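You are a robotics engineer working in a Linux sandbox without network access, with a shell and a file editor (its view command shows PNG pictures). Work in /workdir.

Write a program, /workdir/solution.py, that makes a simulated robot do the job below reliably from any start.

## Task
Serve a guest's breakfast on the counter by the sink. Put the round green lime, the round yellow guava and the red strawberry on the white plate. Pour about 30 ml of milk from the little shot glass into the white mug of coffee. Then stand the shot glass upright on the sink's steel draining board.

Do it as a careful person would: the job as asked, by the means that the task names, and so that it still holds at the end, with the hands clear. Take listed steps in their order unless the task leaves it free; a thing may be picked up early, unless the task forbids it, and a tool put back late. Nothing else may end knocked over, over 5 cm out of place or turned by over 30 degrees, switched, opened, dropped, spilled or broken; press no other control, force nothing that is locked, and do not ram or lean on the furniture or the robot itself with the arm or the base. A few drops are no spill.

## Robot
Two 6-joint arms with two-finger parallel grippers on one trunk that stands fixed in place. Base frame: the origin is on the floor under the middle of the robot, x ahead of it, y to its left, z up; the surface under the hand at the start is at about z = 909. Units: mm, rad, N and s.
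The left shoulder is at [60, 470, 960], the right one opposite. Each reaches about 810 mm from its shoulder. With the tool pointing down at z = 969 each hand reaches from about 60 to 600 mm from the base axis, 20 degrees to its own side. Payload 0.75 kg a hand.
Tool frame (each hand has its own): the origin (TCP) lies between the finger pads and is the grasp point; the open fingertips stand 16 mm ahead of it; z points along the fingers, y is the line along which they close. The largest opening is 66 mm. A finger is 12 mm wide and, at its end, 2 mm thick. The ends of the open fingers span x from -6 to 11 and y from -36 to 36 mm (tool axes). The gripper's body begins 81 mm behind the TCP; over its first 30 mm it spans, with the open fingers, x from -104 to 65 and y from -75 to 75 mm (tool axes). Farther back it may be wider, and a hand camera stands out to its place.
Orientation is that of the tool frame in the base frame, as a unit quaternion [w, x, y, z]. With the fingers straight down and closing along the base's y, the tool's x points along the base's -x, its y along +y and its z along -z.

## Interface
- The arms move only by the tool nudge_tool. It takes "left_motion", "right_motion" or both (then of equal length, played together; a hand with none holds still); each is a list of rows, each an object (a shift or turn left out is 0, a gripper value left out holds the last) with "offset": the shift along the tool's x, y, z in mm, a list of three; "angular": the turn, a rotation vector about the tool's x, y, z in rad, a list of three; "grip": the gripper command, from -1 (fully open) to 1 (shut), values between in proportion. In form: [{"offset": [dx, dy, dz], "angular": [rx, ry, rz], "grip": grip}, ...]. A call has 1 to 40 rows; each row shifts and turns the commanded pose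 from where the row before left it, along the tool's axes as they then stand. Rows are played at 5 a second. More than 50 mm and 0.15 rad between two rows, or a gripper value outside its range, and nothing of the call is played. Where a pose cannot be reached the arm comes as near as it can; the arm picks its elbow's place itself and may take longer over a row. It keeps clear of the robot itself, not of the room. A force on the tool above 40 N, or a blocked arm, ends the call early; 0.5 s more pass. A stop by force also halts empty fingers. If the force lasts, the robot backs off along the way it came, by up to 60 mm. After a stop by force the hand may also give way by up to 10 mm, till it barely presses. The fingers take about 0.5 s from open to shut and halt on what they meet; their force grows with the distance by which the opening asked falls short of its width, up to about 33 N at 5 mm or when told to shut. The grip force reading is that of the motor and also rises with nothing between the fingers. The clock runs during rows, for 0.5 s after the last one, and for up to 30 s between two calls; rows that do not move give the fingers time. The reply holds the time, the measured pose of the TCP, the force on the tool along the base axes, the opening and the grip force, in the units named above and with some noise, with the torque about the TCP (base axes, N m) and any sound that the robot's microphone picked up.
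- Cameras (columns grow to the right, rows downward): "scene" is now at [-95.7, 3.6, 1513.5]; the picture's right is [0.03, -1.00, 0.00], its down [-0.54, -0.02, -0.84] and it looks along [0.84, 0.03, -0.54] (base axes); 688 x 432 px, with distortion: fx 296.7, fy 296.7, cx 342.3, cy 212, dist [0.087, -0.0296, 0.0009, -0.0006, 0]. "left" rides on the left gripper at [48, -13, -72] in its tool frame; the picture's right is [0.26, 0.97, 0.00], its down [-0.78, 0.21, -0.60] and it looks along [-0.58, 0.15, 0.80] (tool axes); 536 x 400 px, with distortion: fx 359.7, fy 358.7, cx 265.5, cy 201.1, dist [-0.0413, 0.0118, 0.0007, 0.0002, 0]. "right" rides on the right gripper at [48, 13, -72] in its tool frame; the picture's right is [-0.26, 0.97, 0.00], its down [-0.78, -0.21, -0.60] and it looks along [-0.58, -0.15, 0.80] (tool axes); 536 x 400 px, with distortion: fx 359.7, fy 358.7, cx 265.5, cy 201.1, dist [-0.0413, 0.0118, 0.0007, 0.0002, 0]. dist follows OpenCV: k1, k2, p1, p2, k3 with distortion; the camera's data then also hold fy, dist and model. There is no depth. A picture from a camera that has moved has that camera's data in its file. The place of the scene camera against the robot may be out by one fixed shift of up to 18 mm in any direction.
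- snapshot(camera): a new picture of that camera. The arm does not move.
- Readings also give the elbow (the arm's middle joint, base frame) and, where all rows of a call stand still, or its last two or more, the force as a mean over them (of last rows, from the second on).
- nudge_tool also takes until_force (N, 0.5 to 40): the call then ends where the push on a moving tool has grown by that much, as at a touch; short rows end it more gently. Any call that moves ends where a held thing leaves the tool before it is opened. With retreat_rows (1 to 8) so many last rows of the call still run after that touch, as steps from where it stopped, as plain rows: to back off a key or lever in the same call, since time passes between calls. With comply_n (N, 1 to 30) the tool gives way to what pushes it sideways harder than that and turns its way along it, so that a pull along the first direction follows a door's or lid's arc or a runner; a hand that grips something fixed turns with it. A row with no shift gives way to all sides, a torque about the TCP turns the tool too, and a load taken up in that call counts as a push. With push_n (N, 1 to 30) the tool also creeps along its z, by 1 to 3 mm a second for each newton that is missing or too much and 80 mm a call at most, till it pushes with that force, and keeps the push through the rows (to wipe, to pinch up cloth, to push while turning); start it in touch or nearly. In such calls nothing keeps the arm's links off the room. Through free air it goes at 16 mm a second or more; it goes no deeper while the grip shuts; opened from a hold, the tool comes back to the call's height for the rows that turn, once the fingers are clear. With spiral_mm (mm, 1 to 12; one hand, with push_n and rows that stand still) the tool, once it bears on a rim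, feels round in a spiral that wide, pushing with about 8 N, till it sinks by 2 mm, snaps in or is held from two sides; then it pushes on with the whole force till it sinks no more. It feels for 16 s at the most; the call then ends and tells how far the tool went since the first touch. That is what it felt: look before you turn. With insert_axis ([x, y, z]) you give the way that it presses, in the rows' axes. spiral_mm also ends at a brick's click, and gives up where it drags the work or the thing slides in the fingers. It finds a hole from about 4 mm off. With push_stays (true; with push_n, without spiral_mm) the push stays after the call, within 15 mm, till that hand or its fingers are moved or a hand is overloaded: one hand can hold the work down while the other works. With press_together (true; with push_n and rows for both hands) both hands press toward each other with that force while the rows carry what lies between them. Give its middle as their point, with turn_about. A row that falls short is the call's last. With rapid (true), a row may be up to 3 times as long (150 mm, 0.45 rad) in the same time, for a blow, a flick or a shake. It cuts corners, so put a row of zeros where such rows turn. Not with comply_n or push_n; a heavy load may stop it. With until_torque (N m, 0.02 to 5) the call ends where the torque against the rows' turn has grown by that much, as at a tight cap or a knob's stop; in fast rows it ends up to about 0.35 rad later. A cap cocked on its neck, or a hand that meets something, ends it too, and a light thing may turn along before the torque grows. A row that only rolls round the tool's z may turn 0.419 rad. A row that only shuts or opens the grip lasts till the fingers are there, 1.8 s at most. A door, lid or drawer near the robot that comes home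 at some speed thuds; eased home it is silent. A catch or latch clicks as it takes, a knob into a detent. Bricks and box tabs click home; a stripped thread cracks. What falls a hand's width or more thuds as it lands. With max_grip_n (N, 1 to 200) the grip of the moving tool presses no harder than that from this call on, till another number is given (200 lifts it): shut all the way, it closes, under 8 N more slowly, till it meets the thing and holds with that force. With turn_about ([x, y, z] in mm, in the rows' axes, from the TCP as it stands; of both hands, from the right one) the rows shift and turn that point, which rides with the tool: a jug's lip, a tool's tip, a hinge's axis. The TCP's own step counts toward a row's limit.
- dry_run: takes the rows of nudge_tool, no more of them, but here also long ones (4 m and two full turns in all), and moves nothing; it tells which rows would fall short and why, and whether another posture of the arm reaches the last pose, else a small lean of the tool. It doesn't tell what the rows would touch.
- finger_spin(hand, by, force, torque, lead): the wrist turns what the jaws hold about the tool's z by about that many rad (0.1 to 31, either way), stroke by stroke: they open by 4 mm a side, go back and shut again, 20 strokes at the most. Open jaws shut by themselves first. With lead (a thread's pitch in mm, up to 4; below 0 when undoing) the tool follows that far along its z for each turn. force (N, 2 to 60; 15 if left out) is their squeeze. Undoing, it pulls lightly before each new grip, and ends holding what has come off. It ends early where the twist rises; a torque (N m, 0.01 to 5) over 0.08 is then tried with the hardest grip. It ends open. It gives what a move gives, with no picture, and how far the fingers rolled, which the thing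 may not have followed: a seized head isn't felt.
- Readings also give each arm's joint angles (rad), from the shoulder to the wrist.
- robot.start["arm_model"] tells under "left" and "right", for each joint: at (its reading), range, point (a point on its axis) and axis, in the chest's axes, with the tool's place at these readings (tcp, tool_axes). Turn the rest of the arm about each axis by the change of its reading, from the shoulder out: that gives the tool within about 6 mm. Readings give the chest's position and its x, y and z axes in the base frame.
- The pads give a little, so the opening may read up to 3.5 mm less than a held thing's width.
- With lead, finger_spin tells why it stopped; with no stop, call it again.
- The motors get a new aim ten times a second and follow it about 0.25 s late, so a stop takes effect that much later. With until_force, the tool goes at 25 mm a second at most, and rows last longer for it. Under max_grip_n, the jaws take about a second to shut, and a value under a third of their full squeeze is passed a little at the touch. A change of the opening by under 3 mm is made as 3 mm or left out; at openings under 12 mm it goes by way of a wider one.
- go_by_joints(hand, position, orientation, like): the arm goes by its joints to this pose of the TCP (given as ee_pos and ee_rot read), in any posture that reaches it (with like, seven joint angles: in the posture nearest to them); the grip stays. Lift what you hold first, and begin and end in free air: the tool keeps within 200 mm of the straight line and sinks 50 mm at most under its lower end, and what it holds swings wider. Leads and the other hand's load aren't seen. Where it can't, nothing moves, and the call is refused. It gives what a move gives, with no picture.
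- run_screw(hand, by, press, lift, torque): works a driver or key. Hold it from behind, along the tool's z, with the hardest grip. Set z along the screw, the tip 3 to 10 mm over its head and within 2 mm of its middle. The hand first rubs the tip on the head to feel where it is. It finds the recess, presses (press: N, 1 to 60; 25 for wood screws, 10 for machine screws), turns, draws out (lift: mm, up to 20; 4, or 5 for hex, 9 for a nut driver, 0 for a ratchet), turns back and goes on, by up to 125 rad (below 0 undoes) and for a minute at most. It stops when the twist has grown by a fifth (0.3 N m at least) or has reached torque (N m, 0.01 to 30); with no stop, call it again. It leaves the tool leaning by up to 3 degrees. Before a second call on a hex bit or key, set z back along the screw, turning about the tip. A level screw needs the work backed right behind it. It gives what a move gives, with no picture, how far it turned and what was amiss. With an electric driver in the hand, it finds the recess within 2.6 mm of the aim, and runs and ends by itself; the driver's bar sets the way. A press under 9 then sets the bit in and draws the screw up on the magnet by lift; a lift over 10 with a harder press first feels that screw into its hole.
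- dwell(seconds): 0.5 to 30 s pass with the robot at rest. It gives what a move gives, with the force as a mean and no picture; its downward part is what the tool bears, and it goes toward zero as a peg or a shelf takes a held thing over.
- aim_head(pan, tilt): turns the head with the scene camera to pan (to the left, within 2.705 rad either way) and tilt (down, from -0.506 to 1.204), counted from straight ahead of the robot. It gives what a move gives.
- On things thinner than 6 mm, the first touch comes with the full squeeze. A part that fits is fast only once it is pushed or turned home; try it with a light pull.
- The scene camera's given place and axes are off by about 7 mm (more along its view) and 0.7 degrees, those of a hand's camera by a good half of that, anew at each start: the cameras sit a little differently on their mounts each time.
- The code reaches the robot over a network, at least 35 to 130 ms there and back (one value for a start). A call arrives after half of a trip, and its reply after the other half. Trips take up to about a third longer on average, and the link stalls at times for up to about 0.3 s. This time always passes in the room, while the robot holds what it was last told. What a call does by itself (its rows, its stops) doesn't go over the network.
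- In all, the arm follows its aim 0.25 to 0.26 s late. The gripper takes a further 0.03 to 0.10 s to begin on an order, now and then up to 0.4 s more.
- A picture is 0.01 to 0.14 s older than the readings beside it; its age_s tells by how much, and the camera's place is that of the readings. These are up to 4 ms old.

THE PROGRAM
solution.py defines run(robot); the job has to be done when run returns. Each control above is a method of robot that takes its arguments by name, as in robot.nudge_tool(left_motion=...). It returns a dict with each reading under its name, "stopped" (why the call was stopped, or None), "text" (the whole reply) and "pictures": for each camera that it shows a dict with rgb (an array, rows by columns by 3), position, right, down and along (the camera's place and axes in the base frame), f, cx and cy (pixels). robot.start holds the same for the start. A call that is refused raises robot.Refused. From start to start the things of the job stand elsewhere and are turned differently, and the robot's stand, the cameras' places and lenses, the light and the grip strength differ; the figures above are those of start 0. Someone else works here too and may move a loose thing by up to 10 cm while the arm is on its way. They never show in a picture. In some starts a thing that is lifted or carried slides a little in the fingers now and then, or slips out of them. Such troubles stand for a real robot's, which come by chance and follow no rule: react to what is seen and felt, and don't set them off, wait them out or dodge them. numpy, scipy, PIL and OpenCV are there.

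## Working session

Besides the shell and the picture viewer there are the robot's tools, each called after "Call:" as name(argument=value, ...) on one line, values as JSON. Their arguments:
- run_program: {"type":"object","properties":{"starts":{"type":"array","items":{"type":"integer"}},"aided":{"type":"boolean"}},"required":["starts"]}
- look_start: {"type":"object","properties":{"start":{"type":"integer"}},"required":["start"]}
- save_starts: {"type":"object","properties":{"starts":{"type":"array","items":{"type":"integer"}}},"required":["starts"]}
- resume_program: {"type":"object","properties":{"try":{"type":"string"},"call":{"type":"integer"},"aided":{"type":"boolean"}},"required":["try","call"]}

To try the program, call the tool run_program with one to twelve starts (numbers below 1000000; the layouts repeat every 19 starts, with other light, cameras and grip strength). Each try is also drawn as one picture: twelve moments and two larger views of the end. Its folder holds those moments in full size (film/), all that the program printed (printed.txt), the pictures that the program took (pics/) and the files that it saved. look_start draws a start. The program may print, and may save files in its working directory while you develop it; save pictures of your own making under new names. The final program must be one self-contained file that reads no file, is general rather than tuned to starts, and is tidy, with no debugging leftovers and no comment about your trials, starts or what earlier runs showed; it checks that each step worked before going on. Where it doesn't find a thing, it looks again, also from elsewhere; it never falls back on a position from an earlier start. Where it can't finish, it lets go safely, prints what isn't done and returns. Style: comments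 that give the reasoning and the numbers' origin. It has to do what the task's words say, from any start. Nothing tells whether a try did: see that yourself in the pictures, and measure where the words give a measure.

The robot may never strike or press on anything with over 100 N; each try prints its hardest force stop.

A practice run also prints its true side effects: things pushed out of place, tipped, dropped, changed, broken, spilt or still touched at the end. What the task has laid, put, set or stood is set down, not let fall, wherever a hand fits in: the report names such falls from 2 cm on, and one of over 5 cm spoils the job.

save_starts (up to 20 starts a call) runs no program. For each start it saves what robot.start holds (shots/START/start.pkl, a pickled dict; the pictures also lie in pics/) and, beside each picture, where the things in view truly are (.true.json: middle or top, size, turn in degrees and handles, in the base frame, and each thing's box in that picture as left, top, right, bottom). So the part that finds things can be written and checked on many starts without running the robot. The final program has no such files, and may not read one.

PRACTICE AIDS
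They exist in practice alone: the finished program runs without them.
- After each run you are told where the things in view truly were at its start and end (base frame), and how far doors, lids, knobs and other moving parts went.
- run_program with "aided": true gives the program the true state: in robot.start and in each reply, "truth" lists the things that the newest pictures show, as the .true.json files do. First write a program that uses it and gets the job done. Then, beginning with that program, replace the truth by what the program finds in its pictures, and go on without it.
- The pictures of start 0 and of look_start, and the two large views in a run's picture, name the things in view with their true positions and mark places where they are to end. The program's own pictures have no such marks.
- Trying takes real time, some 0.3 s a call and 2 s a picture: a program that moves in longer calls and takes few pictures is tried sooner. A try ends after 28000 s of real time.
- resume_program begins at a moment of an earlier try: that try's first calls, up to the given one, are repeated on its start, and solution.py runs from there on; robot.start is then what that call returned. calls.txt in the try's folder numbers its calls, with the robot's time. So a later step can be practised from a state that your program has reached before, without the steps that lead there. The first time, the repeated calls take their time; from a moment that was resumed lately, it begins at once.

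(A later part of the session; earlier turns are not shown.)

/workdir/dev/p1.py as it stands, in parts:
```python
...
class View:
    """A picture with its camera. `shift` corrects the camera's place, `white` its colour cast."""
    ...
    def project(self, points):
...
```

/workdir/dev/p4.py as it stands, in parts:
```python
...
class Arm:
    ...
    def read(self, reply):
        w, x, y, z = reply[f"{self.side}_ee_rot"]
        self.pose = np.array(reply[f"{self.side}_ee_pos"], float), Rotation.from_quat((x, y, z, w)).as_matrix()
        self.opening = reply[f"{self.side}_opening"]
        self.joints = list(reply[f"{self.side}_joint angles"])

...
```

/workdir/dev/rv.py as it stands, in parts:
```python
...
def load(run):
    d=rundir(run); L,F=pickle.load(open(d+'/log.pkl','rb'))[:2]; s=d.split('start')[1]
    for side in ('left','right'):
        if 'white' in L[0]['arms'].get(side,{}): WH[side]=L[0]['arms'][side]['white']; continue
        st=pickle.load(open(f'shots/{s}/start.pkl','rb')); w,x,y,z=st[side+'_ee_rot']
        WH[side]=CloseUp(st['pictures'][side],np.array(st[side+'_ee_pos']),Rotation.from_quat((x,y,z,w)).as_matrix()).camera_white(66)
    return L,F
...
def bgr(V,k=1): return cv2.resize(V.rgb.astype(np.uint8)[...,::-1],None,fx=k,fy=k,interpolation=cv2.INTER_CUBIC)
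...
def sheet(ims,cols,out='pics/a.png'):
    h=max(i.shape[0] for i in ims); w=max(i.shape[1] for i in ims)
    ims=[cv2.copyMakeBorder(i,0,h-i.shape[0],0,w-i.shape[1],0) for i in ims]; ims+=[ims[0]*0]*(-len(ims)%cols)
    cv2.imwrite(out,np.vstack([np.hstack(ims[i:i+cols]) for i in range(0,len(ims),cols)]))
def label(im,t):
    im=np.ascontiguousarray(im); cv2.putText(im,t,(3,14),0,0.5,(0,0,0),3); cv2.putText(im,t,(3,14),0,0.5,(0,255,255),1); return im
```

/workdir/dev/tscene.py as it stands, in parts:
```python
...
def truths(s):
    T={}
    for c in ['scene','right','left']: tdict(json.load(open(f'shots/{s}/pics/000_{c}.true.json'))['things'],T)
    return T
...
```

Call:
run_program(starts=[32,33,35,36,37,24], aided=true)

```text
start 32: the program ran to its end; ended at 140 s after 120 calls; force stops 0; side effects: none; picture: runs/021_start32/film.png
truly, at the start (base frame, mm): strawberry middle [488.0, -359.0, 937.0], turned 100.0 degrees; side plate top [540.0, -100.0, 931.0], turned -90.0 degrees; guava middle [575.0, -273.0, 946.0], turned 10.0 degrees; lime middle [467.0, -245.0, 944.0], turned -129.0 degrees; shot glass middle [578.0, 185.0, 963.0], turned -71.0 degrees; coffee mug middle [543.0, 81.0, 967.0], turned -156.0 degrees; draining board top [610.0, 335.0, 923.0], turned -90.0 degrees; sponge middle [550.0, -590.0, 939.0]; large plate dial middle [672.0, -365.0, 974.0], turned to 0.0 degrees (shut 0.0, open 240.0); hot plate plug middle [680.0, -546.0, 940.0], turned 104.0 degrees
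truly, at the end (base frame, mm): strawberry middle [512.0, -95.0, 946.0], turned 35.0 degrees; side plate top [540.0, -100.0, 931.0], turned -90.0 degrees; guava middle [542.0, -129.0, 954.0], turned 24.0 degrees; lime middle [540.0, -68.0, 952.0], turned -113.0 degrees; shot glass middle [609.0, 337.0, 963.0], turned -46.0 degrees; coffee mug middle [543.0, 81.0, 967.0], turned -156.0 degrees; draining board top [610.0, 335.0, 923.0], turned -90.0 degrees; sponge middle [550.0, -590.0, 939.0]; large plate dial middle [672.0, -365.0, 974.0], turned to 0.0 degrees (shut 0.0, open 240.0); hot plate plug middle [680.0, -546.0, 940.0], turned 104.0 degrees
truly, parts that move: large plate dial turns from 0 (shut) to 240 (open) degrees: 0 at the start, 0 to 0 on the way, 0 at the end; small plate dial turns from 0 (shut) to 240 (open) degrees: 0 at the start, 0 to 0 on the way, 0 at the end; coffee maker lid turns from 0 (shut) to 88 (open) degrees: -0 at the start, -0 to -0 on the way, -0 at the end; tap spout turns from -60 (shut) to 45 (open) degrees: 0 at the start, 0 to 0 on the way, 0 at the end; cold tap turns from 0 (shut) to 120 (open) degrees: 0 at the start, 0 to 0 on the way, 0 at the end
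Breakfast is served, with 32 ml of milk in the coffee.

start 33: the program ran to its end; ended at 140 s after 114 calls; force stops 0; side effects: none; picture: runs/021_start33/film.png
truly, at the start (base frame, mm): strawberry middle [562.0, -436.0, 937.0], turned 62.0 degrees; side plate top [519.0, -96.0, 931.0], turned -98.0 degrees; guava middle [526.0, -243.0, 946.0], turned 4.0 degrees; lime middle [574.0, -354.0, 944.0], turned -142.0 degrees; shot glass middle [614.0, 179.0, 963.0], turned -126.0 degrees; coffee mug middle [491.0, 98.0, 967.0], turned -110.0 degrees; draining board top [610.0, 335.0, 923.0], turned -90.0 degrees; sponge middle [550.0, -590.0, 939.0]; large plate dial middle [672.0, -365.0, 974.0], turned to 0.0 degrees (shut 0.0, open 240.0); hot plate plug middle [680.0, -546.0, 940.0], turned 104.0 degrees
truly, at the end (base frame, mm): strawberry middle [499.0, -114.0, 945.0], turned 20.0 degrees; side plate top [519.0, -96.0, 931.0], turned -98.0 degrees; guava middle [543.0, -115.0, 954.0], turned 14.0 degrees; lime middle [517.0, -49.0, 952.0], turned -111.0 degrees; shot glass middle [607.0, 335.0, 963.0], turned -82.0 degrees; coffee mug middle [491.0, 98.0, 967.0], turned -110.0 degrees; draining board top [610.0, 335.0, 923.0], turned -90.0 degrees; sponge middle [550.0, -590.0, 939.0]; large plate dial middle [672.0, -365.0, 974.0], turned to 0.0 degrees (shut 0.0, open 240.0); hot plate plug middle [680.0, -546.0, 940.0], turned 104.0 degrees
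truly, parts that move: large plate dial turns from 0 (shut) to 240 (open) degrees: 0 at the start, 0 to 0 on the way, 0 at the end; small plate dial turns from 0 (shut) to 240 (open) degrees: 0 at the start, 0 to 0 on the way, 0 at the end; coffee maker lid turns from 0 (shut) to 88 (open) degrees: -0 at the start, -0 to -0 on the way, -0 at the end; tap spout turns from -60 (shut) to 45 (open) degrees: 0 at the start, 0 to 0 on the way, 0 at the end; cold tap turns from 0 (shut) to 120 (open) degrees: 0 at the start, 0 to 0 on the way, 0 at the end
Breakfast is served, with 30 ml of milk in the coffee.

start 35: the program ran to its end; ended at 170 s after 146 calls; force stops 0; side effects: none; picture: runs/021_start35/film.png
truly, at the start (base frame, mm): strawberry middle [469.0, -417.0, 937.0], turned 171.0 degrees; side plate top [540.0, -100.0, 931.0], turned -90.0 degrees; guava middle [593.0, -329.0, 946.0], turned 62.0 degrees; lime middle [519.0, -269.0, 944.0], turned 145.0 degrees; shot glass middle [588.0, 200.0, 963.0], turned 83.0 degrees; coffee mug middle [524.0, 91.0, 967.0], turned 69.0 degrees; draining board top [610.0, 335.0, 923.0], turned -90.0 degrees; sponge middle [550.0, -590.0, 939.0]; large plate dial middle [672.0, -365.0, 974.0], turned to 0.0 degrees (shut 0.0, open 240.0); hot plate plug middle [680.0, -546.0, 940.0], turned 104.0 degrees
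truly, at the end (base frame, mm): strawberry middle [511.0, -99.0, 945.0], turned -142.0 degrees; side plate top [538.0, -100.0, 931.0], turned -90.0 degrees; guava middle [557.0, -125.0, 954.0], turned 51.0 degrees; lime middle [542.0, -65.0, 952.0], turned -162.0 degrees; shot glass middle [609.0, 337.0, 963.0], turned 106.0 degrees; coffee mug middle [524.0, 91.0, 967.0], turned 68.0 degrees; draining board top [610.0, 335.0, 923.0], turned -90.0 degrees; sponge middle [550.0, -590.0, 939.0]; large plate dial middle [672.0, -365.0, 974.0], turned to 0.0 degrees (shut 0.0, open 240.0); hot plate plug middle [680.0, -546.0, 940.0], turned 104.0 degrees
truly, parts that move: large plate dial turns from 0 (shut) to 240 (open) degrees: 0 at the start, 0 to 0 on the way, 0 at the end; small plate dial turns from 0 (shut) to 240 (open) degrees: 0 at the start, 0 to 0 on the way, 0 at the end; coffee maker lid turns from 0 (shut) to 88 (open) degrees: -0 at the start, -0 to -0 on the way, -0 at the end; tap spout turns from -60 (shut) to 45 (open) degrees: 0 at the start, 0 to 0 on the way, 0 at the end; cold tap turns from 0 (shut) to 120 (open) degrees: 0 at the start, 0 to 0 on the way, 0 at the end
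Breakfast is served, with 30 ml of milk in the coffee.

start 36: the program ran to its end; ended at 174 s after 143 calls; force stops 0; side effects: spilled 5 ml or g; mug was pushed out of place; something was spilt; picture: runs/021_start36/film.png
truly, at the start (base frame, mm): strawberry middle [556.0, -436.0, 937.0], turned -57.0 degrees; side plate top [531.0, -60.0, 931.0], turned 180.0 degrees; guava middle [568.0, -276.0, 946.0], turned 44.0 degrees; lime middle [490.0, -340.0, 944.0], turned 161.0 degrees; shot glass middle [500.0, 100.0, 963.0], turned -8.0 degrees; coffee mug middle [554.0, 215.0, 967.0], turned 92.0 degrees; draining board top [610.0, 335.0, 923.0], turned -90.0 degrees; sponge middle [550.0, -590.0, 939.0]; large plate dial middle [672.0, -365.0, 974.0], turned to 0.0 degrees (shut 0.0, open 240.0); hot plate plug middle [680.0, -546.0, 940.0], turned 104.0 degrees
truly, at the end (base frame, mm): strawberry middle [509.0, -78.0, 945.0], turned 26.0 degrees; side plate top [531.0, -60.0, 931.0], turned 180.0 degrees; guava middle [549.0, -90.0, 954.0], turned -41.0 degrees; lime middle [486.0, -34.0, 952.0], turned 87.0 degrees; shot glass middle [626.0, 265.0, 963.0], turned -71.0 degrees; coffee mug middle [680.0, 340.0, 967.0], turned 140.0 degrees; draining board top [610.0, 335.0, 923.0], turned -90.0 degrees; sponge middle [550.0, -590.0, 939.0]; large plate dial middle [672.0, -365.0, 974.0], turned to 0.0 degrees (shut 0.0, open 240.0); hot plate plug middle [680.0, -546.0, 940.0], turned 104.0 degrees
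truly, parts that move: large plate dial turns from 0 (shut) to 240 (open) degrees: 0 at the start, 0 to 0 on the way, 0 at the end; small plate dial turns from 0 (shut) to 240 (open) degrees: 0 at the start, 0 to 0 on the way, 0 at the end; coffee maker lid turns from 0 (shut) to 88 (open) degrees: -0 at the start, -0 to -0 on the way, -0 at the end
Looking for the guava again: the right hand has no free way.
Trying again with the glass: the left hand has no free way.
Trying again with the glass: the left hand has no free way.
Trying again with the glass: the left hand has no free way.
Trying again with the glass: the left hand has no free way.
Trying again with the glass: the left hand has no free way.
Trying again with the glass: the left hand has no free way.
Trying again with the glass: it is not where it was.
Not done: 0 ml of milk are poured, not 30.

start 37: the program ran to its end; ended at 145 s after 113 calls; force stops 0; side effects: none; picture: runs/021_start37/film.png
truly, at the start (base frame, mm): strawberry middle [284.0, -464.0, 937.0], turned 43.0 degrees; side plate top [327.0, -210.0, 931.0], turned 94.0 degrees; guava middle [408.0, -479.0, 946.0], turned -121.0 degrees; lime middle [305.0, -405.0, 944.0], turned -88.0 degrees; shot glass middle [353.0, 93.0, 963.0], turned 146.0 degrees; coffee mug middle [382.0, -28.0, 967.0], turned -153.0 degrees; draining board top [410.0, 235.0, 923.0], turned -90.0 degrees; side plate middle [327.0, -210.0, 935.0], turned 94.0 degrees; small plate dial middle [472.0, -255.0, 974.0], turned to 0.0 degrees (shut 0.0, open 240.0); large plate dial middle [472.0, -465.0, 974.0], turned to 0.0 degrees (shut 0.0, open 240.0); lid middle [505.0, 147.0, 1158.0], turned -115.0 degrees; tap spout middle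 [687.0, 496.0, 1097.0], turned to 0.0 degrees (shut -60.0, open 45.0); water bottle middle [505.0, 147.0, 1043.0], turned -115.0 degrees; hot plate middle [590.0, -350.0, 957.0], turned -90.0 degrees; sink stopper middle [550.0, 765.0, 937.0], turned -90.0 degrees
truly, at the end (base frame, mm): strawberry middle [308.0, -222.0, 945.0], turned 57.0 degrees; side plate top [327.0, -210.0, 931.0], turned 94.0 degrees; guava middle [360.0, -218.0, 954.0], turned -169.0 degrees; lime middle [323.0, -170.0, 952.0], turned -98.0 degrees; shot glass middle [422.0, 242.0, 963.0], turned 167.0 degrees; coffee mug middle [382.0, -28.0, 967.0], turned -153.0 degrees; draining board top [410.0, 235.0, 923.0], turned -90.0 degrees; large plate dial middle [472.0, -465.0, 974.0], turned to 0.0 degrees (shut 0.0, open 240.0); sponge middle [350.0, -690.0, 939.0]; hot plate plug middle [480.0, -647.0, 940.0], turned 104.0 degrees; small plate dial middle [472.0, -255.0, 974.0], turned to 0.0 degrees (shut 0.0, open 240.0); side plate middle [327.0, -210.0, 935.0], turned 94.0 degrees; hot plate middle [590.0, -350.0, 957.0], turned -90.0 degrees; lid middle [505.0, 147.0, 1158.0], turned -115.0 degrees; tap spout middle [687.0, 496.0, 1097.0], turned to 0.0 degrees (shut -60.0, open 45.0); water bottle middle [505.0, 147.0, 1043.0], turned -115.0 degrees
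truly, parts that move: small plate dial turns from 0 (shut) to 240 (open) degrees: 0 at the start, 0 to 0 on the way, 0 at the end; large plate dial turns from 0 (shut) to 240 (open) degrees: 0 at the start, 0 to 0 on the way, 0 at the end; tap spout turns from -60 (shut) to 45 (open) degrees: 0 at the start, 0 to 0 on the way, 0 at the end
Breakfast is served, with 31 ml of milk in the coffee.

start 24: the program ran to its end; ended at 157 s after 118 calls; force stops 0; side effects: none; picture: runs/021_start24/film.png
truly, at the start (base frame, mm): strawberry middle [302.0, -498.0, 937.0], turned -27.0 degrees; side plate top [340.0, -200.0, 931.0], turned -90.0 degrees; guava middle [365.0, -381.0, 946.0], turned -19.0 degrees; lime middle [387.0, -448.0, 944.0], turned 89.0 degrees; shot glass middle [361.0, 84.0, 963.0], turned -113.0 degrees; coffee mug middle [379.0, -18.0, 967.0], turned -22.0 degrees; draining board top [410.0, 235.0, 923.0], turned -90.0 degrees; side plate middle [340.0, -200.0, 935.0], turned -90.0 degrees; small plate dial middle [472.0, -255.0, 974.0], turned to 0.0 degrees (shut 0.0, open 240.0); large plate dial middle [472.0, -465.0, 974.0], turned to 0.0 degrees (shut 0.0, open 240.0); lid middle [505.0, 147.0, 1158.0], turned -115.0 degrees; tap spout middle [687.0, 496.0, 1097.0], turned to 0.0 degrees (shut -60.0, open 45.0); water bottle middle [505.0, 147.0, 1043.0], turned -115.0 degrees; hot plate middle [590.0, -350.0, 957.0], turned -90.0 degrees
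truly, at the end (base frame, mm): strawberry middle [320.0, -212.0, 945.0], turned 17.0 degrees; side plate top [340.0, -200.0, 931.0], turned -90.0 degrees; guava middle [361.0, -222.0, 954.0], turned 53.0 degrees; lime middle [342.0, -165.0, 952.0], turned 101.0 degrees; shot glass middle [410.0, 235.0, 963.0], turned -95.0 degrees; coffee mug middle [379.0, -18.0, 967.0], turned -23.0 degrees; draining board top [410.0, 235.0, 923.0], turned -90.0 degrees; large plate dial middle [472.0, -465.0, 974.0], turned to 0.0 degrees (shut 0.0, open 240.0); sponge middle [350.0, -690.0, 939.0]; hot plate plug middle [480.0, -646.0, 940.0], turned 104.0 degrees; small plate dial middle [472.0, -255.0, 974.0], turned to 0.0 degrees (shut 0.0, open 240.0); side plate middle [340.0, -200.0, 935.0], turned -90.0 degrees; hot plate middle [590.0, -350.0, 957.0], turned -90.0 degrees; lid middle [505.0, 147.0, 1158.0], turned -115.0 degrees; tap spout middle [687.0, 496.0, 1097.0], turned to 0.0 degrees (shut -60.0, open 45.0); water bottle middle [505.0, 147.0, 1043.0], turned -115.0 degrees
truly, parts that move: small plate dial turns from 0 (shut) to 240 (open) degrees: 0 at the start, 0 to 0 on the way, 0 at the end; large plate dial turns from 0 (shut) to 240 (open) degrees: 0 at the start, 0 to 0 on the way, 0 at the end; tap spout turns from -60 (shut) to 45 (open) degrees: 0 at the start, 0 to 0 on the way, 0 at the end
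Looking for the lime again: it is not where it was.
Trying again with the glass: it is not where it was.
Breakfast is served, with 31 ml of milk in the coffee.
```

```bash
cd /workdir; cut -c1-130 runs/021_start36/notes.txt; echo; grep -n "MOVED\|PRINT\|NONE\|survey" runs/021_start24/notes.txt | cut -c1-130
```

```text
  4 survey pl [2,23] gl [1,21] bo [9,-42] li [2,23] gu [1,23] st [-2,27]
  6 see lime err [3.3,-0.5] size 41.9
  8 see lime err [2.3,-0.2] size 42.3
 13 see lime err [1.6,-0.3] size 42.8
 14 grip right 0 38.4 tcp [496.0,-341.8,945.4] off [0.7,-1.7,-1.1] F [2.0,0.0,4.0]
 17 scene plate [-3.0,8.5]
 18 see lime err [2.8,2.4] size 42.9
 18 sag 0.1 true -2.4
 22 grip right 49 49.0 tcp [516.4,-20.9,959.3] off [0.2,-0.4,1.0] F [10.0,10.0,-1.0]
 27 survey mu [23,-237] pl [1,11] gl [1,9] bo [9,-54] li [1,8] gu [1,11] st [-3,15]
 29 see guava err [0.1,-0.4] size 44.3
 31 see guava err [0.7,-2.2] size 44.4
 33 see guava err [-0.4,-1.6] size 45.7
 34 grip right 0 40.3 tcp [569.9,-276.4,947.0] off [-0.7,-0.5,-2.0] F [18.0,6.0,1.0]
 35 PRINT Looking for the guava again: the right hand has no free way.
 42 survey mu [23,-248] pl [1,-1] gl [1,-2] bo [8,-66] li [0,-4] gu [0,-2] st [-3,3]
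 44 see guava err [-0.2,-1.1] size 44.1
 46 see guava err [0.2,-2.8] size 45.2
 50 see guava err [0.1,-2.4] size 45.6
 51 grip right 0 43.8 tcp [571.3,-275.2,951.6] off [-0.2,0.9,2.6] F [23.0,8.0,2.0]
 54 scene plate [1.0,1.0]
 55 see guava err [-1.0,0.2] size 42.4
 55 sag -0.4 true -1.4
 57 grip right 56 55.7 tcp [550.4,-88.6,966.0] off [-0.8,-0.8,2.4] F [9.0,8.0,4.0]
 62 survey mu [23,-246] pl [1,-1] gl [1,-2] bo [8,-66] li [1,-3] gu [-2,-2] st [-3,3]
 64 see strawberry err [2.5,0.5] size 31.4
 66 see strawberry err [2.6,1.7] size 29.6
 71 see strawberry err [0.2,2.2] size 31.3
 72 grip right 0 27.2 tcp [560.4,-438.7,942.8] off [0.1,-1.9,-1.2] F [-9.0,-2.0,-1.0]
 75 scene plate [-5.0,2.5]
 76 see strawberry err [-0.6,0.9] size 29.8
 76 sag -1.4 true -1.4
 79 grip right 39 39.0 tcp [508.2,-76.6,954.3] off [-1.1,1.4,-1.0] F [23.0,22.0,3.0]
 84 survey mu [22,-240] pl [1,-1] gl [1,-2] bo [8,-66] li [2,-3] gu [0,-3] st [3,-1]
 86 survey mu [22,-240] pl [1,-1] gl [1,-2] bo [8,-66] li [1,-4] gu [0,-3] st [3,-1]
 88 glass err [-3.0,-4.2] 4.8 tool [-6.9,-4.2,156.2] axis [-2.6,-1.7] fit 0.57 tilt 0 level 76.5
 90 glass err [-1.7,-3.8] 3.7 tool [19.5,1.3,88.4] axis [-3.1,-2.3] fit 0.54 tilt 0 level 68.0
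 93 glass err [-0.0,-5.0] 1.0 tool [34.0,1.0,42.2] axis [-4.5,-2.0] fit 0.61 tilt 0 level 69.75
 94 grip left 0 33.9 tcp [499.4,99.2,978.7] off [1.6,-0.9,-0.8] F [-4.0,2.0,2.0]
 95 glass err [-0.1,-6.4] 0.7 tool [34.7,1.1,41.7] axis [-2.8,-1.4] fit 0.51 tilt 3
 95 glass err [-2.7,-4.2] 2.4 tool [32.8,1.8,41.1] axis [-8.1,1.8] fit 0.54 tilt 3 level 69.75
 97 glass err [-0.1,-5.9] 0.4 tool [34.4,1.3,41.8] axis [-2.5,-1.6] fit 0.53 tilt 3
 97 glass err [-0.1,-5.8] 0.4 tool [34.3,1.2,41.8] axis [-2.6,-1.5] fit 0.53 tilt 3 level 69.25
 97 PRINT Trying again with the glass: the left hand has no free way.
 98 PRINT Trying again with the glass: the left hand has no free way.
 99 PRINT Trying again with the glass: the left hand has no free way.
100 PRINT Trying again with the glass: the left hand has no free way.
101 PRINT Trying again with the glass: the left hand has no free way.
102 PRINT Trying again with the glass: the left hand has no free way.
103 MOVED mug [555.0,196.0,967.0] [619.0,316.0,967.0]
105 glass err [1.5,-3.4] 1.5 tool [34.8,1.5,41.5] axis [-3.2,-1.1] fit 0.67 tilt 3 level 70.75
109 grip left 42 41.6 tcp [617.9,267.5,1003.8] off [3.6,-1.7,19.1] F [3.0,-1.0,17.0]
110 MOVED mug [625.0,315.0,968.0] [609.0,319.0,972.0]
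112 glass err [-29.5,2.3] 44.1 tool [-19.9,-19.4,101.2] axis [3.0,-1.4] fit 0.39 tilt 0
112 PRINT Trying again with the glass: it is not where it was.
113 MOVED mug [609.0,320.0,972.0] [631.0,311.0,967.0]
116 glass err [-3.7,-6.2] 4.3 tool [-22.6,-4.4,178.8] axis [-4.3,-2.6] fit 0.66 tilt 0 level None
116 MOVED mug [631.0,311.0,967.0] [663.0,313.0,967.0]
118 glass err [-5.9,-2.8] 7.5 tool [21.0,5.2,84.2] axis [-4.1,-3.2] fit 0.65 tilt 0 level 60.75
118 MOVED mug [663.0,313.0,967.0] [690.0,322.0,967.0]
125 glass err [-5.6,-2.5] 6.5 tool [32.0,-0.2,38.3] axis [-3.7,-3.9] fit 0.63 tilt 0 level 59.75
126 grip left 0 35.8 tcp [648.4,247.2,978.9] off [0.7,4.6,-4.4] F [-3.0,1.0,0.0]
127 glass err [-3.9,-4.7] 5.6 tool [32.4,4.2,38.6] axis [-4.9,-7.1] fit 0.48 tilt 1
127 glass err [-2.7,-4.1] 3.5 tool [29.3,4.3,44.6] axis [-11.8,-3.2] fit 0.54 tilt 1 level 68.25
129 glass err [-3.6,-2.9] 4.7 tool [28.9,4.0,43.1] axis [-11.5,-2.2] fit 0.60 tilt 1 level 65.5
131 glass err [-3.0,-3.0] 4.6 tool [29.5,4.0,43.0] axis [-10.3,-1.8] fit 0.59 tilt 1 level 66.25
137 grip left 44 43.8 tcp [620.5,263.6,975.7] off [0.6,0.3,-3.2] F [0.0,0.0,5.0]
140 glass err [-1.3,-4.5] 1.8 tool [13.0,0.9,118.7] axis [-1.1,-4.6] fit 0.64 tilt 0 level 64.0
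143 survey mu [-105,-378] pl [14,-7] gl [16,-6] bo [21,-72] li [13,-9] gu [13,-9] st [15,-7]
143 PRINT Not done: 0 ml of milk are poured, not 30.

1:  5 survey mu [4,0] pl [3,1] gl [-2,1] bo [3,1] li [6,-5] gu [2,-3] st [3,-3]
11: 25 survey mu [2,2] pl [1,4] gl [-4,4] bo [1,4] li [2,2] gu [0,2] st [1,0]
20: 43 survey mu [0,4] pl [-2,6] gl [-7,6] bo [-2,6] li [0,3] gu [-2,4] st [-1,2]
29: 61 survey mu [0,4] pl [57,229] gl [-20,-198] bo [-2,6] li [6,1] gu [7,0] st [4,3]
32: 65 PRINT Looking for the lime again: it is not where it was.
33: 71 survey mu [0,4] pl [-2,6] gl [-7,6] bo [-2,6] li [0,3] gu [0,3] st [-2,6]
34: 73 survey mu [0,4] pl [58,229] gl [-20,-198] bo [-2,6] li [6,1] gu [7,0] st [4,3]
36: 75 PRINT Trying again with the glass: it is not where it was.
37: 80 survey mu [0,4] pl [-2,6] gl [-7,6] bo [-2,6] li [0,3] gu [1,3] st [-2,6]
52:118 survey mu [6,5] pl [5,7] gl [200,-584] bo [5,7] li [6,4] gu [7,4] st [4,7]
53:118 PRINT Breakfast is served, with 31 ml of milk in the coffee.
```

View /workdir/runs/021_start36/film.png

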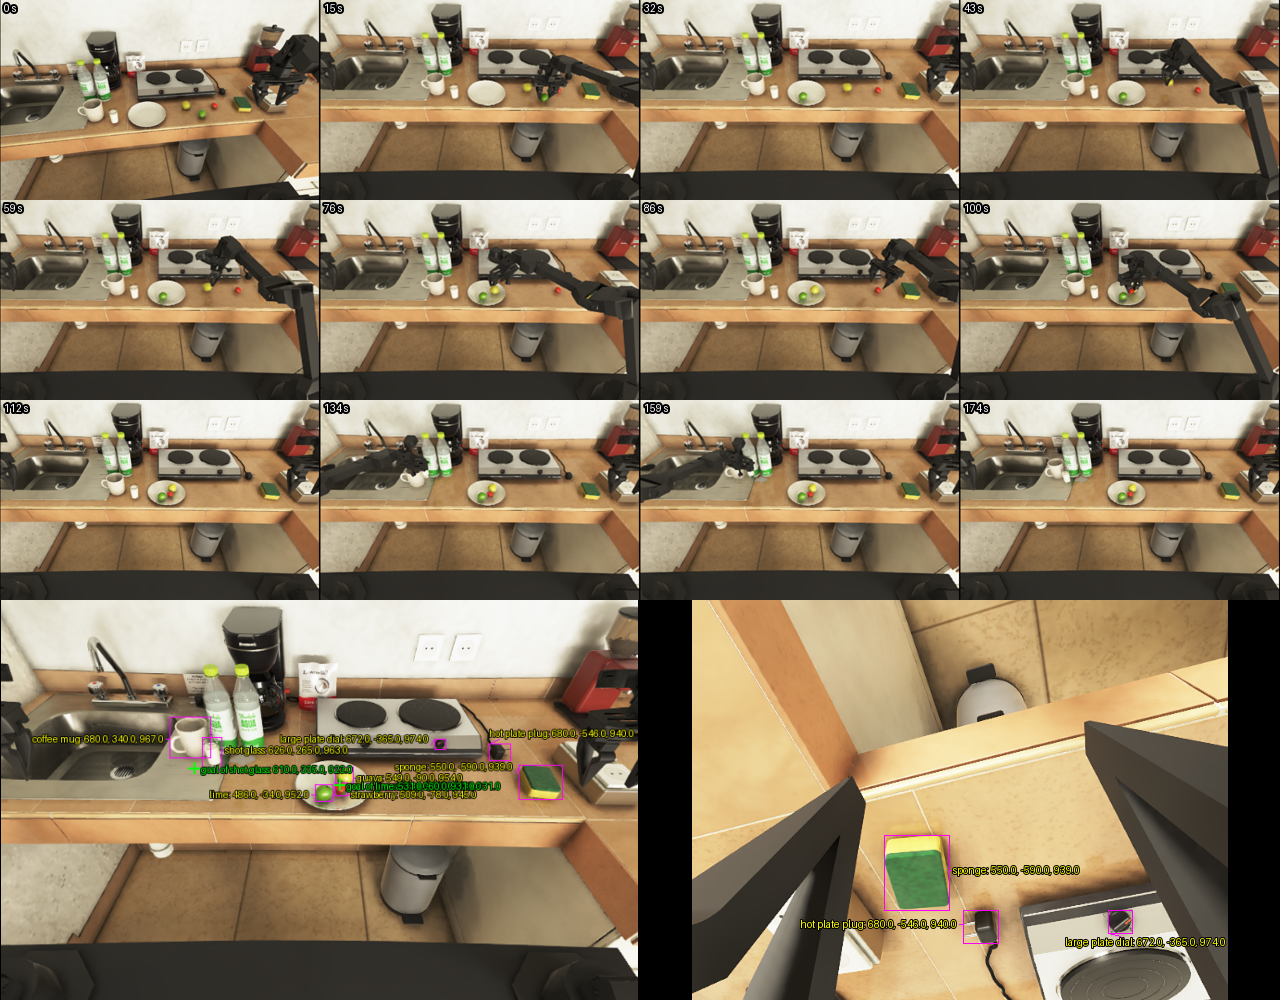

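```bash
cd /workdir; ls shots | sort -n | tr '\n' ' '; cat dev/tscene.py dev/tset.py; df -h . | tail -1; du -sh runs shots
```

```text
0 1 2 3 4 5 6 7 8 9 10 11 12 13 14 15 16 17 18 import json,pickle,sys,time,glob
exec(open('dev/p1.py').read()+open('dev/p2.py').read())
NAMES={'side plate':'plate','coffee mug':'mug','shot glass':'glass','draining board':'board'}
def tdict(things,T=None):
    T={} if T is None else T
    for t in things:
        if t['name']=='side plate' and 'top' not in t: continue
        n=NAMES.get(t['name'],t['name']); 
        if 'centre' not in t and 'top' not in t: continue
        T[n]=np.array(t.get('centre',t.get('top')))
        if 'yaw' in t: T[n+'_yaw']=t['yaw']
        if n=='mug': T[n]-=19*level(math.radians(t['yaw']))
    return T
def truths(s):
    T={}
    for c in ['scene','right','left']: tdict(json.load(open(f'shots/{s}/pics/000_{c}.true.json'))['things'],T)
    return T
if __name__=='__main__':
  for s in (map(int,sys.argv[1:]) if len(sys.argv)>1 else range(19)):
    d=pickle.load(open(f'shots/{s}/start.pkl','rb'));t0=time.time();S=Scene(d['pictures']['scene']);T=truths(s)
    pl=S.things()['plate']; r=S.plate_rim(pl)[1]; sh=(pl+PLATE_HEIGHT*UP-S.eye)*(1-PLATE_SEEMS/r); sh=sh[2]*np.array([-0.8,0,1])
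    S=Scene(d['pictures']['scene'],sh); F=S.things(); B=S.bottles()
    E={k:(v-T[k])[:2] for k,v in F.items()}; m=np.mean(list(E.values()),0)
    bt=[T['board']+o for o in((95,-88,0),(102,-163,0))]
    print(s,m.round(),*[f'{k[:5]}{(v-m).round().astype(int).tolist()}' for k,v in E.items()],'bot',[min((((b-t)[:2]-m).round().astype(int).tolist() for t in bt),key=np.linalg.norm) for b in B])
exec(open('dev/rv.py').read())
L,F=load(sys.argv[1]); side=sys.argv[2]
for i in range(int(sys.argv[3]),int(sys.argv[4])):
    e=L[i]; a=e['arms'][side]; o=e['out']
    if side+'_ee_pos' not in o: print(i,e['name'],list(o)); continue
    p=np.array(o[side+'_ee_pos']); w,x,y,z=o[side+'_ee_rot']; H=Rotation.from_quat((x,y,z,w)).as_matrix()
    rows=e['kw'].get(side+'_motion',[]); A=lambda P:np.degrees(angles_of(side,P))
    print(i,e['name'][:6],len(rows),'t%.1f'%o['t'],'ask',(a['asked'][0]-a['goal'][0]).round(1),'is',(p-a['goal'][0]).round(1),'F',np.round(o[side+'_ft_force']),'lead',(A(a['asked'])-A(a['goal']))[[1,2,4]].round(1),'err',(A((p,H))-A(a['goal']))[[1,2,4]].round(1),'q',A(a['goal'])[[1,2,4]].round(1))
/dev/vda        252G  2.4G   79G   3% /
904M	runs
59M	shots
```

Call:
save_starts(starts=[114,115,116,117,118,119,120,121,122,123,124,125,126,127,128,129,130,131,132,36])

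```text
shots/114: start.pkl, pics/000_scene.true.json, pics/000_right.true.json, pics/000_left.true.json
shots/115: start.pkl, pics/000_scene.true.json, pics/000_right.true.json, pics/000_left.true.json
shots/116: start.pkl, pics/000_scene.true.json, pics/000_right.true.json, pics/000_left.true.json
shots/117: start.pkl, pics/000_scene.true.json, pics/000_right.true.json, pics/000_left.true.json
shots/118: start.pkl, pics/000_scene.true.json, pics/000_right.true.json, pics/000_left.true.json
shots/119: start.pkl, pics/000_scene.true.json, pics/000_right.true.json, pics/000_left.true.json
shots/120: start.pkl, pics/000_scene.true.json, pics/000_right.true.json, pics/000_left.true.json
shots/121: start.pkl, pics/000_scene.true.json, pics/000_right.true.json, pics/000_left.true.json
shots/122: start.pkl, pics/000_scene.true.json, pics/000_right.true.json, pics/000_left.true.json
shots/123: start.pkl, pics/000_scene.true.json, pics/000_right.true.json, pics/000_left.true.json
shots/124: start.pkl, pics/000_scene.true.json, pics/000_right.true.json, pics/000_left.true.json
shots/125: start.pkl, pics/000_scene.true.json, pics/000_right.true.json, pics/000_left.true.json
shots/126: start.pkl, pics/000_scene.true.json, pics/000_right.true.json, pics/000_left.true.json
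shots/127: start.pkl, pics/000_scene.true.json, pics/000_right.true.json, pics/000_left.true.json
shots/128: start.pkl, pics/000_scene.true.json, pics/000_right.true.json, pics/000_left.true.json
shots/129: start.pkl, pics/000_scene.true.json, pics/000_right.true.json, pics/000_left.true.json
shots/130: start.pkl, pics/000_scene.true.json, pics/000_right.true.json, pics/000_left.true.json
shots/131: start.pkl, pics/000_scene.true.json, pics/000_right.true.json, pics/000_left.true.json
shots/132: start.pkl, pics/000_scene.true.json, pics/000_right.true.json, pics/000_left.true.json
shots/36: start.pkl, pics/000_scene.true.json, pics/000_right.true.json, pics/000_left.true.json
```

Call:
save_starts(starts=[133,134,135,136,137,138,139,140,141,142,143,144,145,146,147,148,149,150,151,24])

```text
shots/133: start.pkl, pics/000_scene.true.json, pics/000_right.true.json, pics/000_left.true.json
shots/134: start.pkl, pics/000_scene.true.json, pics/000_right.true.json, pics/000_left.true.json
shots/135: start.pkl, pics/000_scene.true.json, pics/000_right.true.json, pics/000_left.true.json
shots/136: start.pkl, pics/000_scene.true.json, pics/000_right.true.json, pics/000_left.true.json
shots/137: start.pkl, pics/000_scene.true.json, pics/000_right.true.json, pics/000_left.true.json
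shots/138: start.pkl, pics/000_scene.true.json, pics/000_right.true.json, pics/000_left.true.json
shots/139: start.pkl, pics/000_scene.true.json, pics/000_right.true.json, pics/000_left.true.json
shots/140: start.pkl, pics/000_scene.true.json, pics/000_right.true.json, pics/000_left.true.json
shots/141: start.pkl, pics/000_scene.true.json, pics/000_right.true.json, pics/000_left.true.json
shots/142: start.pkl, pics/000_scene.true.json, pics/000_right.true.json, pics/000_left.true.json
shots/143: start.pkl, pics/000_scene.true.json, pics/000_right.true.json, pics/000_left.true.json
shots/144: start.pkl, pics/000_scene.true.json, pics/000_right.true.json, pics/000_left.true.json
shots/145: start.pkl, pics/000_scene.true.json, pics/000_right.true.json, pics/000_left.true.json
shots/146: start.pkl, pics/000_scene.true.json, pics/000_right.true.json, pics/000_left.true.json
shots/147: start.pkl, pics/000_scene.true.json, pics/000_right.true.json, pics/000_left.true.json
shots/148: start.pkl, pics/000_scene.true.json, pics/000_right.true.json, pics/000_left.true.json
shots/149: start.pkl, pics/000_scene.true.json, pics/000_right.true.json, pics/000_left.true.json
shots/150: start.pkl, pics/000_scene.true.json, pics/000_right.true.json, pics/000_left.true.json
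shots/151: start.pkl, pics/000_scene.true.json, pics/000_right.true.json, pics/000_left.true.json
shots/24: start.pkl, pics/000_scene.true.json, pics/000_right.true.json, pics/000_left.true.json
```

Call:
save_starts(starts=[152,153,154,155,156,157,158,159,160,161,162,163,164,165,166,167,168,169,170])

```text
shots/152: start.pkl, pics/000_scene.true.json, pics/000_right.true.json, pics/000_left.true.json
shots/153: start.pkl, pics/000_scene.true.json, pics/000_right.true.json, pics/000_left.true.json
shots/154: start.pkl, pics/000_scene.true.json, pics/000_right.true.json, pics/000_left.true.json
shots/155: start.pkl, pics/000_scene.true.json, pics/000_right.true.json, pics/000_left.true.json
shots/156: start.pkl, pics/000_scene.true.json, pics/000_right.true.json, pics/000_left.true.json
shots/157: start.pkl, pics/000_scene.true.json, pics/000_right.true.json, pics/000_left.true.json
shots/158: start.pkl, pics/000_scene.true.json, pics/000_right.true.json, pics/000_left.true.json
shots/159: start.pkl, pics/000_scene.true.json, pics/000_right.true.json, pics/000_left.true.json
shots/160: start.pkl, pics/000_scene.true.json, pics/000_right.true.json, pics/000_left.true.json
shots/161: start.pkl, pics/000_scene.true.json, pics/000_right.true.json, pics/000_left.true.json
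shots/162: start.pkl, pics/000_scene.true.json, pics/000_right.true.json, pics/000_left.true.json
shots/163: start.pkl, pics/000_scene.true.json, pics/000_right.true.json, pics/000_left.true.json
shots/164: start.pkl, pics/000_scene.true.json, pics/000_right.true.json, pics/000_left.true.json
shots/165: start.pkl, pics/000_scene.true.json, pics/000_right.true.json, pics/000_left.true.json
shots/166: start.pkl, pics/000_scene.true.json, pics/000_right.true.json, pics/000_left.true.json
shots/167: start.pkl, pics/000_scene.true.json, pics/000_right.true.json, pics/000_left.true.json
shots/168: start.pkl, pics/000_scene.true.json, pics/000_right.true.json, pics/000_left.true.json
shots/169: start.pkl, pics/000_scene.true.json, pics/000_right.true.json, pics/000_left.true.json
shots/170: start.pkl, pics/000_scene.true.json, pics/000_right.true.json, pics/000_left.true.json
```

```bash
cd /workdir; python3 - <<'EOF'
exec(open('dev/rv.py').read())
ims=[]
for s in sorted(map(int,__import__('os').listdir('shots')))[19:]:
    d=pickle.load(open(f'shots/{s}/start.pkl','rb')); V=View(d['pictures']['scene']); T=truths(s)
    u=V.project(T['mug'][None])[0].round().astype(int); im=cv2.copyMakeBorder(bgr(V),60,60,60,60,0)[u[1]+60-36:u[1]+60+24,u[0]+60-28:u[0]+60+28]
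    ims.append(label(cv2.resize(im,None,fx=2.6,fy=2.6,interpolation=cv2.INTER_CUBIC),str(s)))
sheet(ims,12)
EOF
```

```text
(no output)
```

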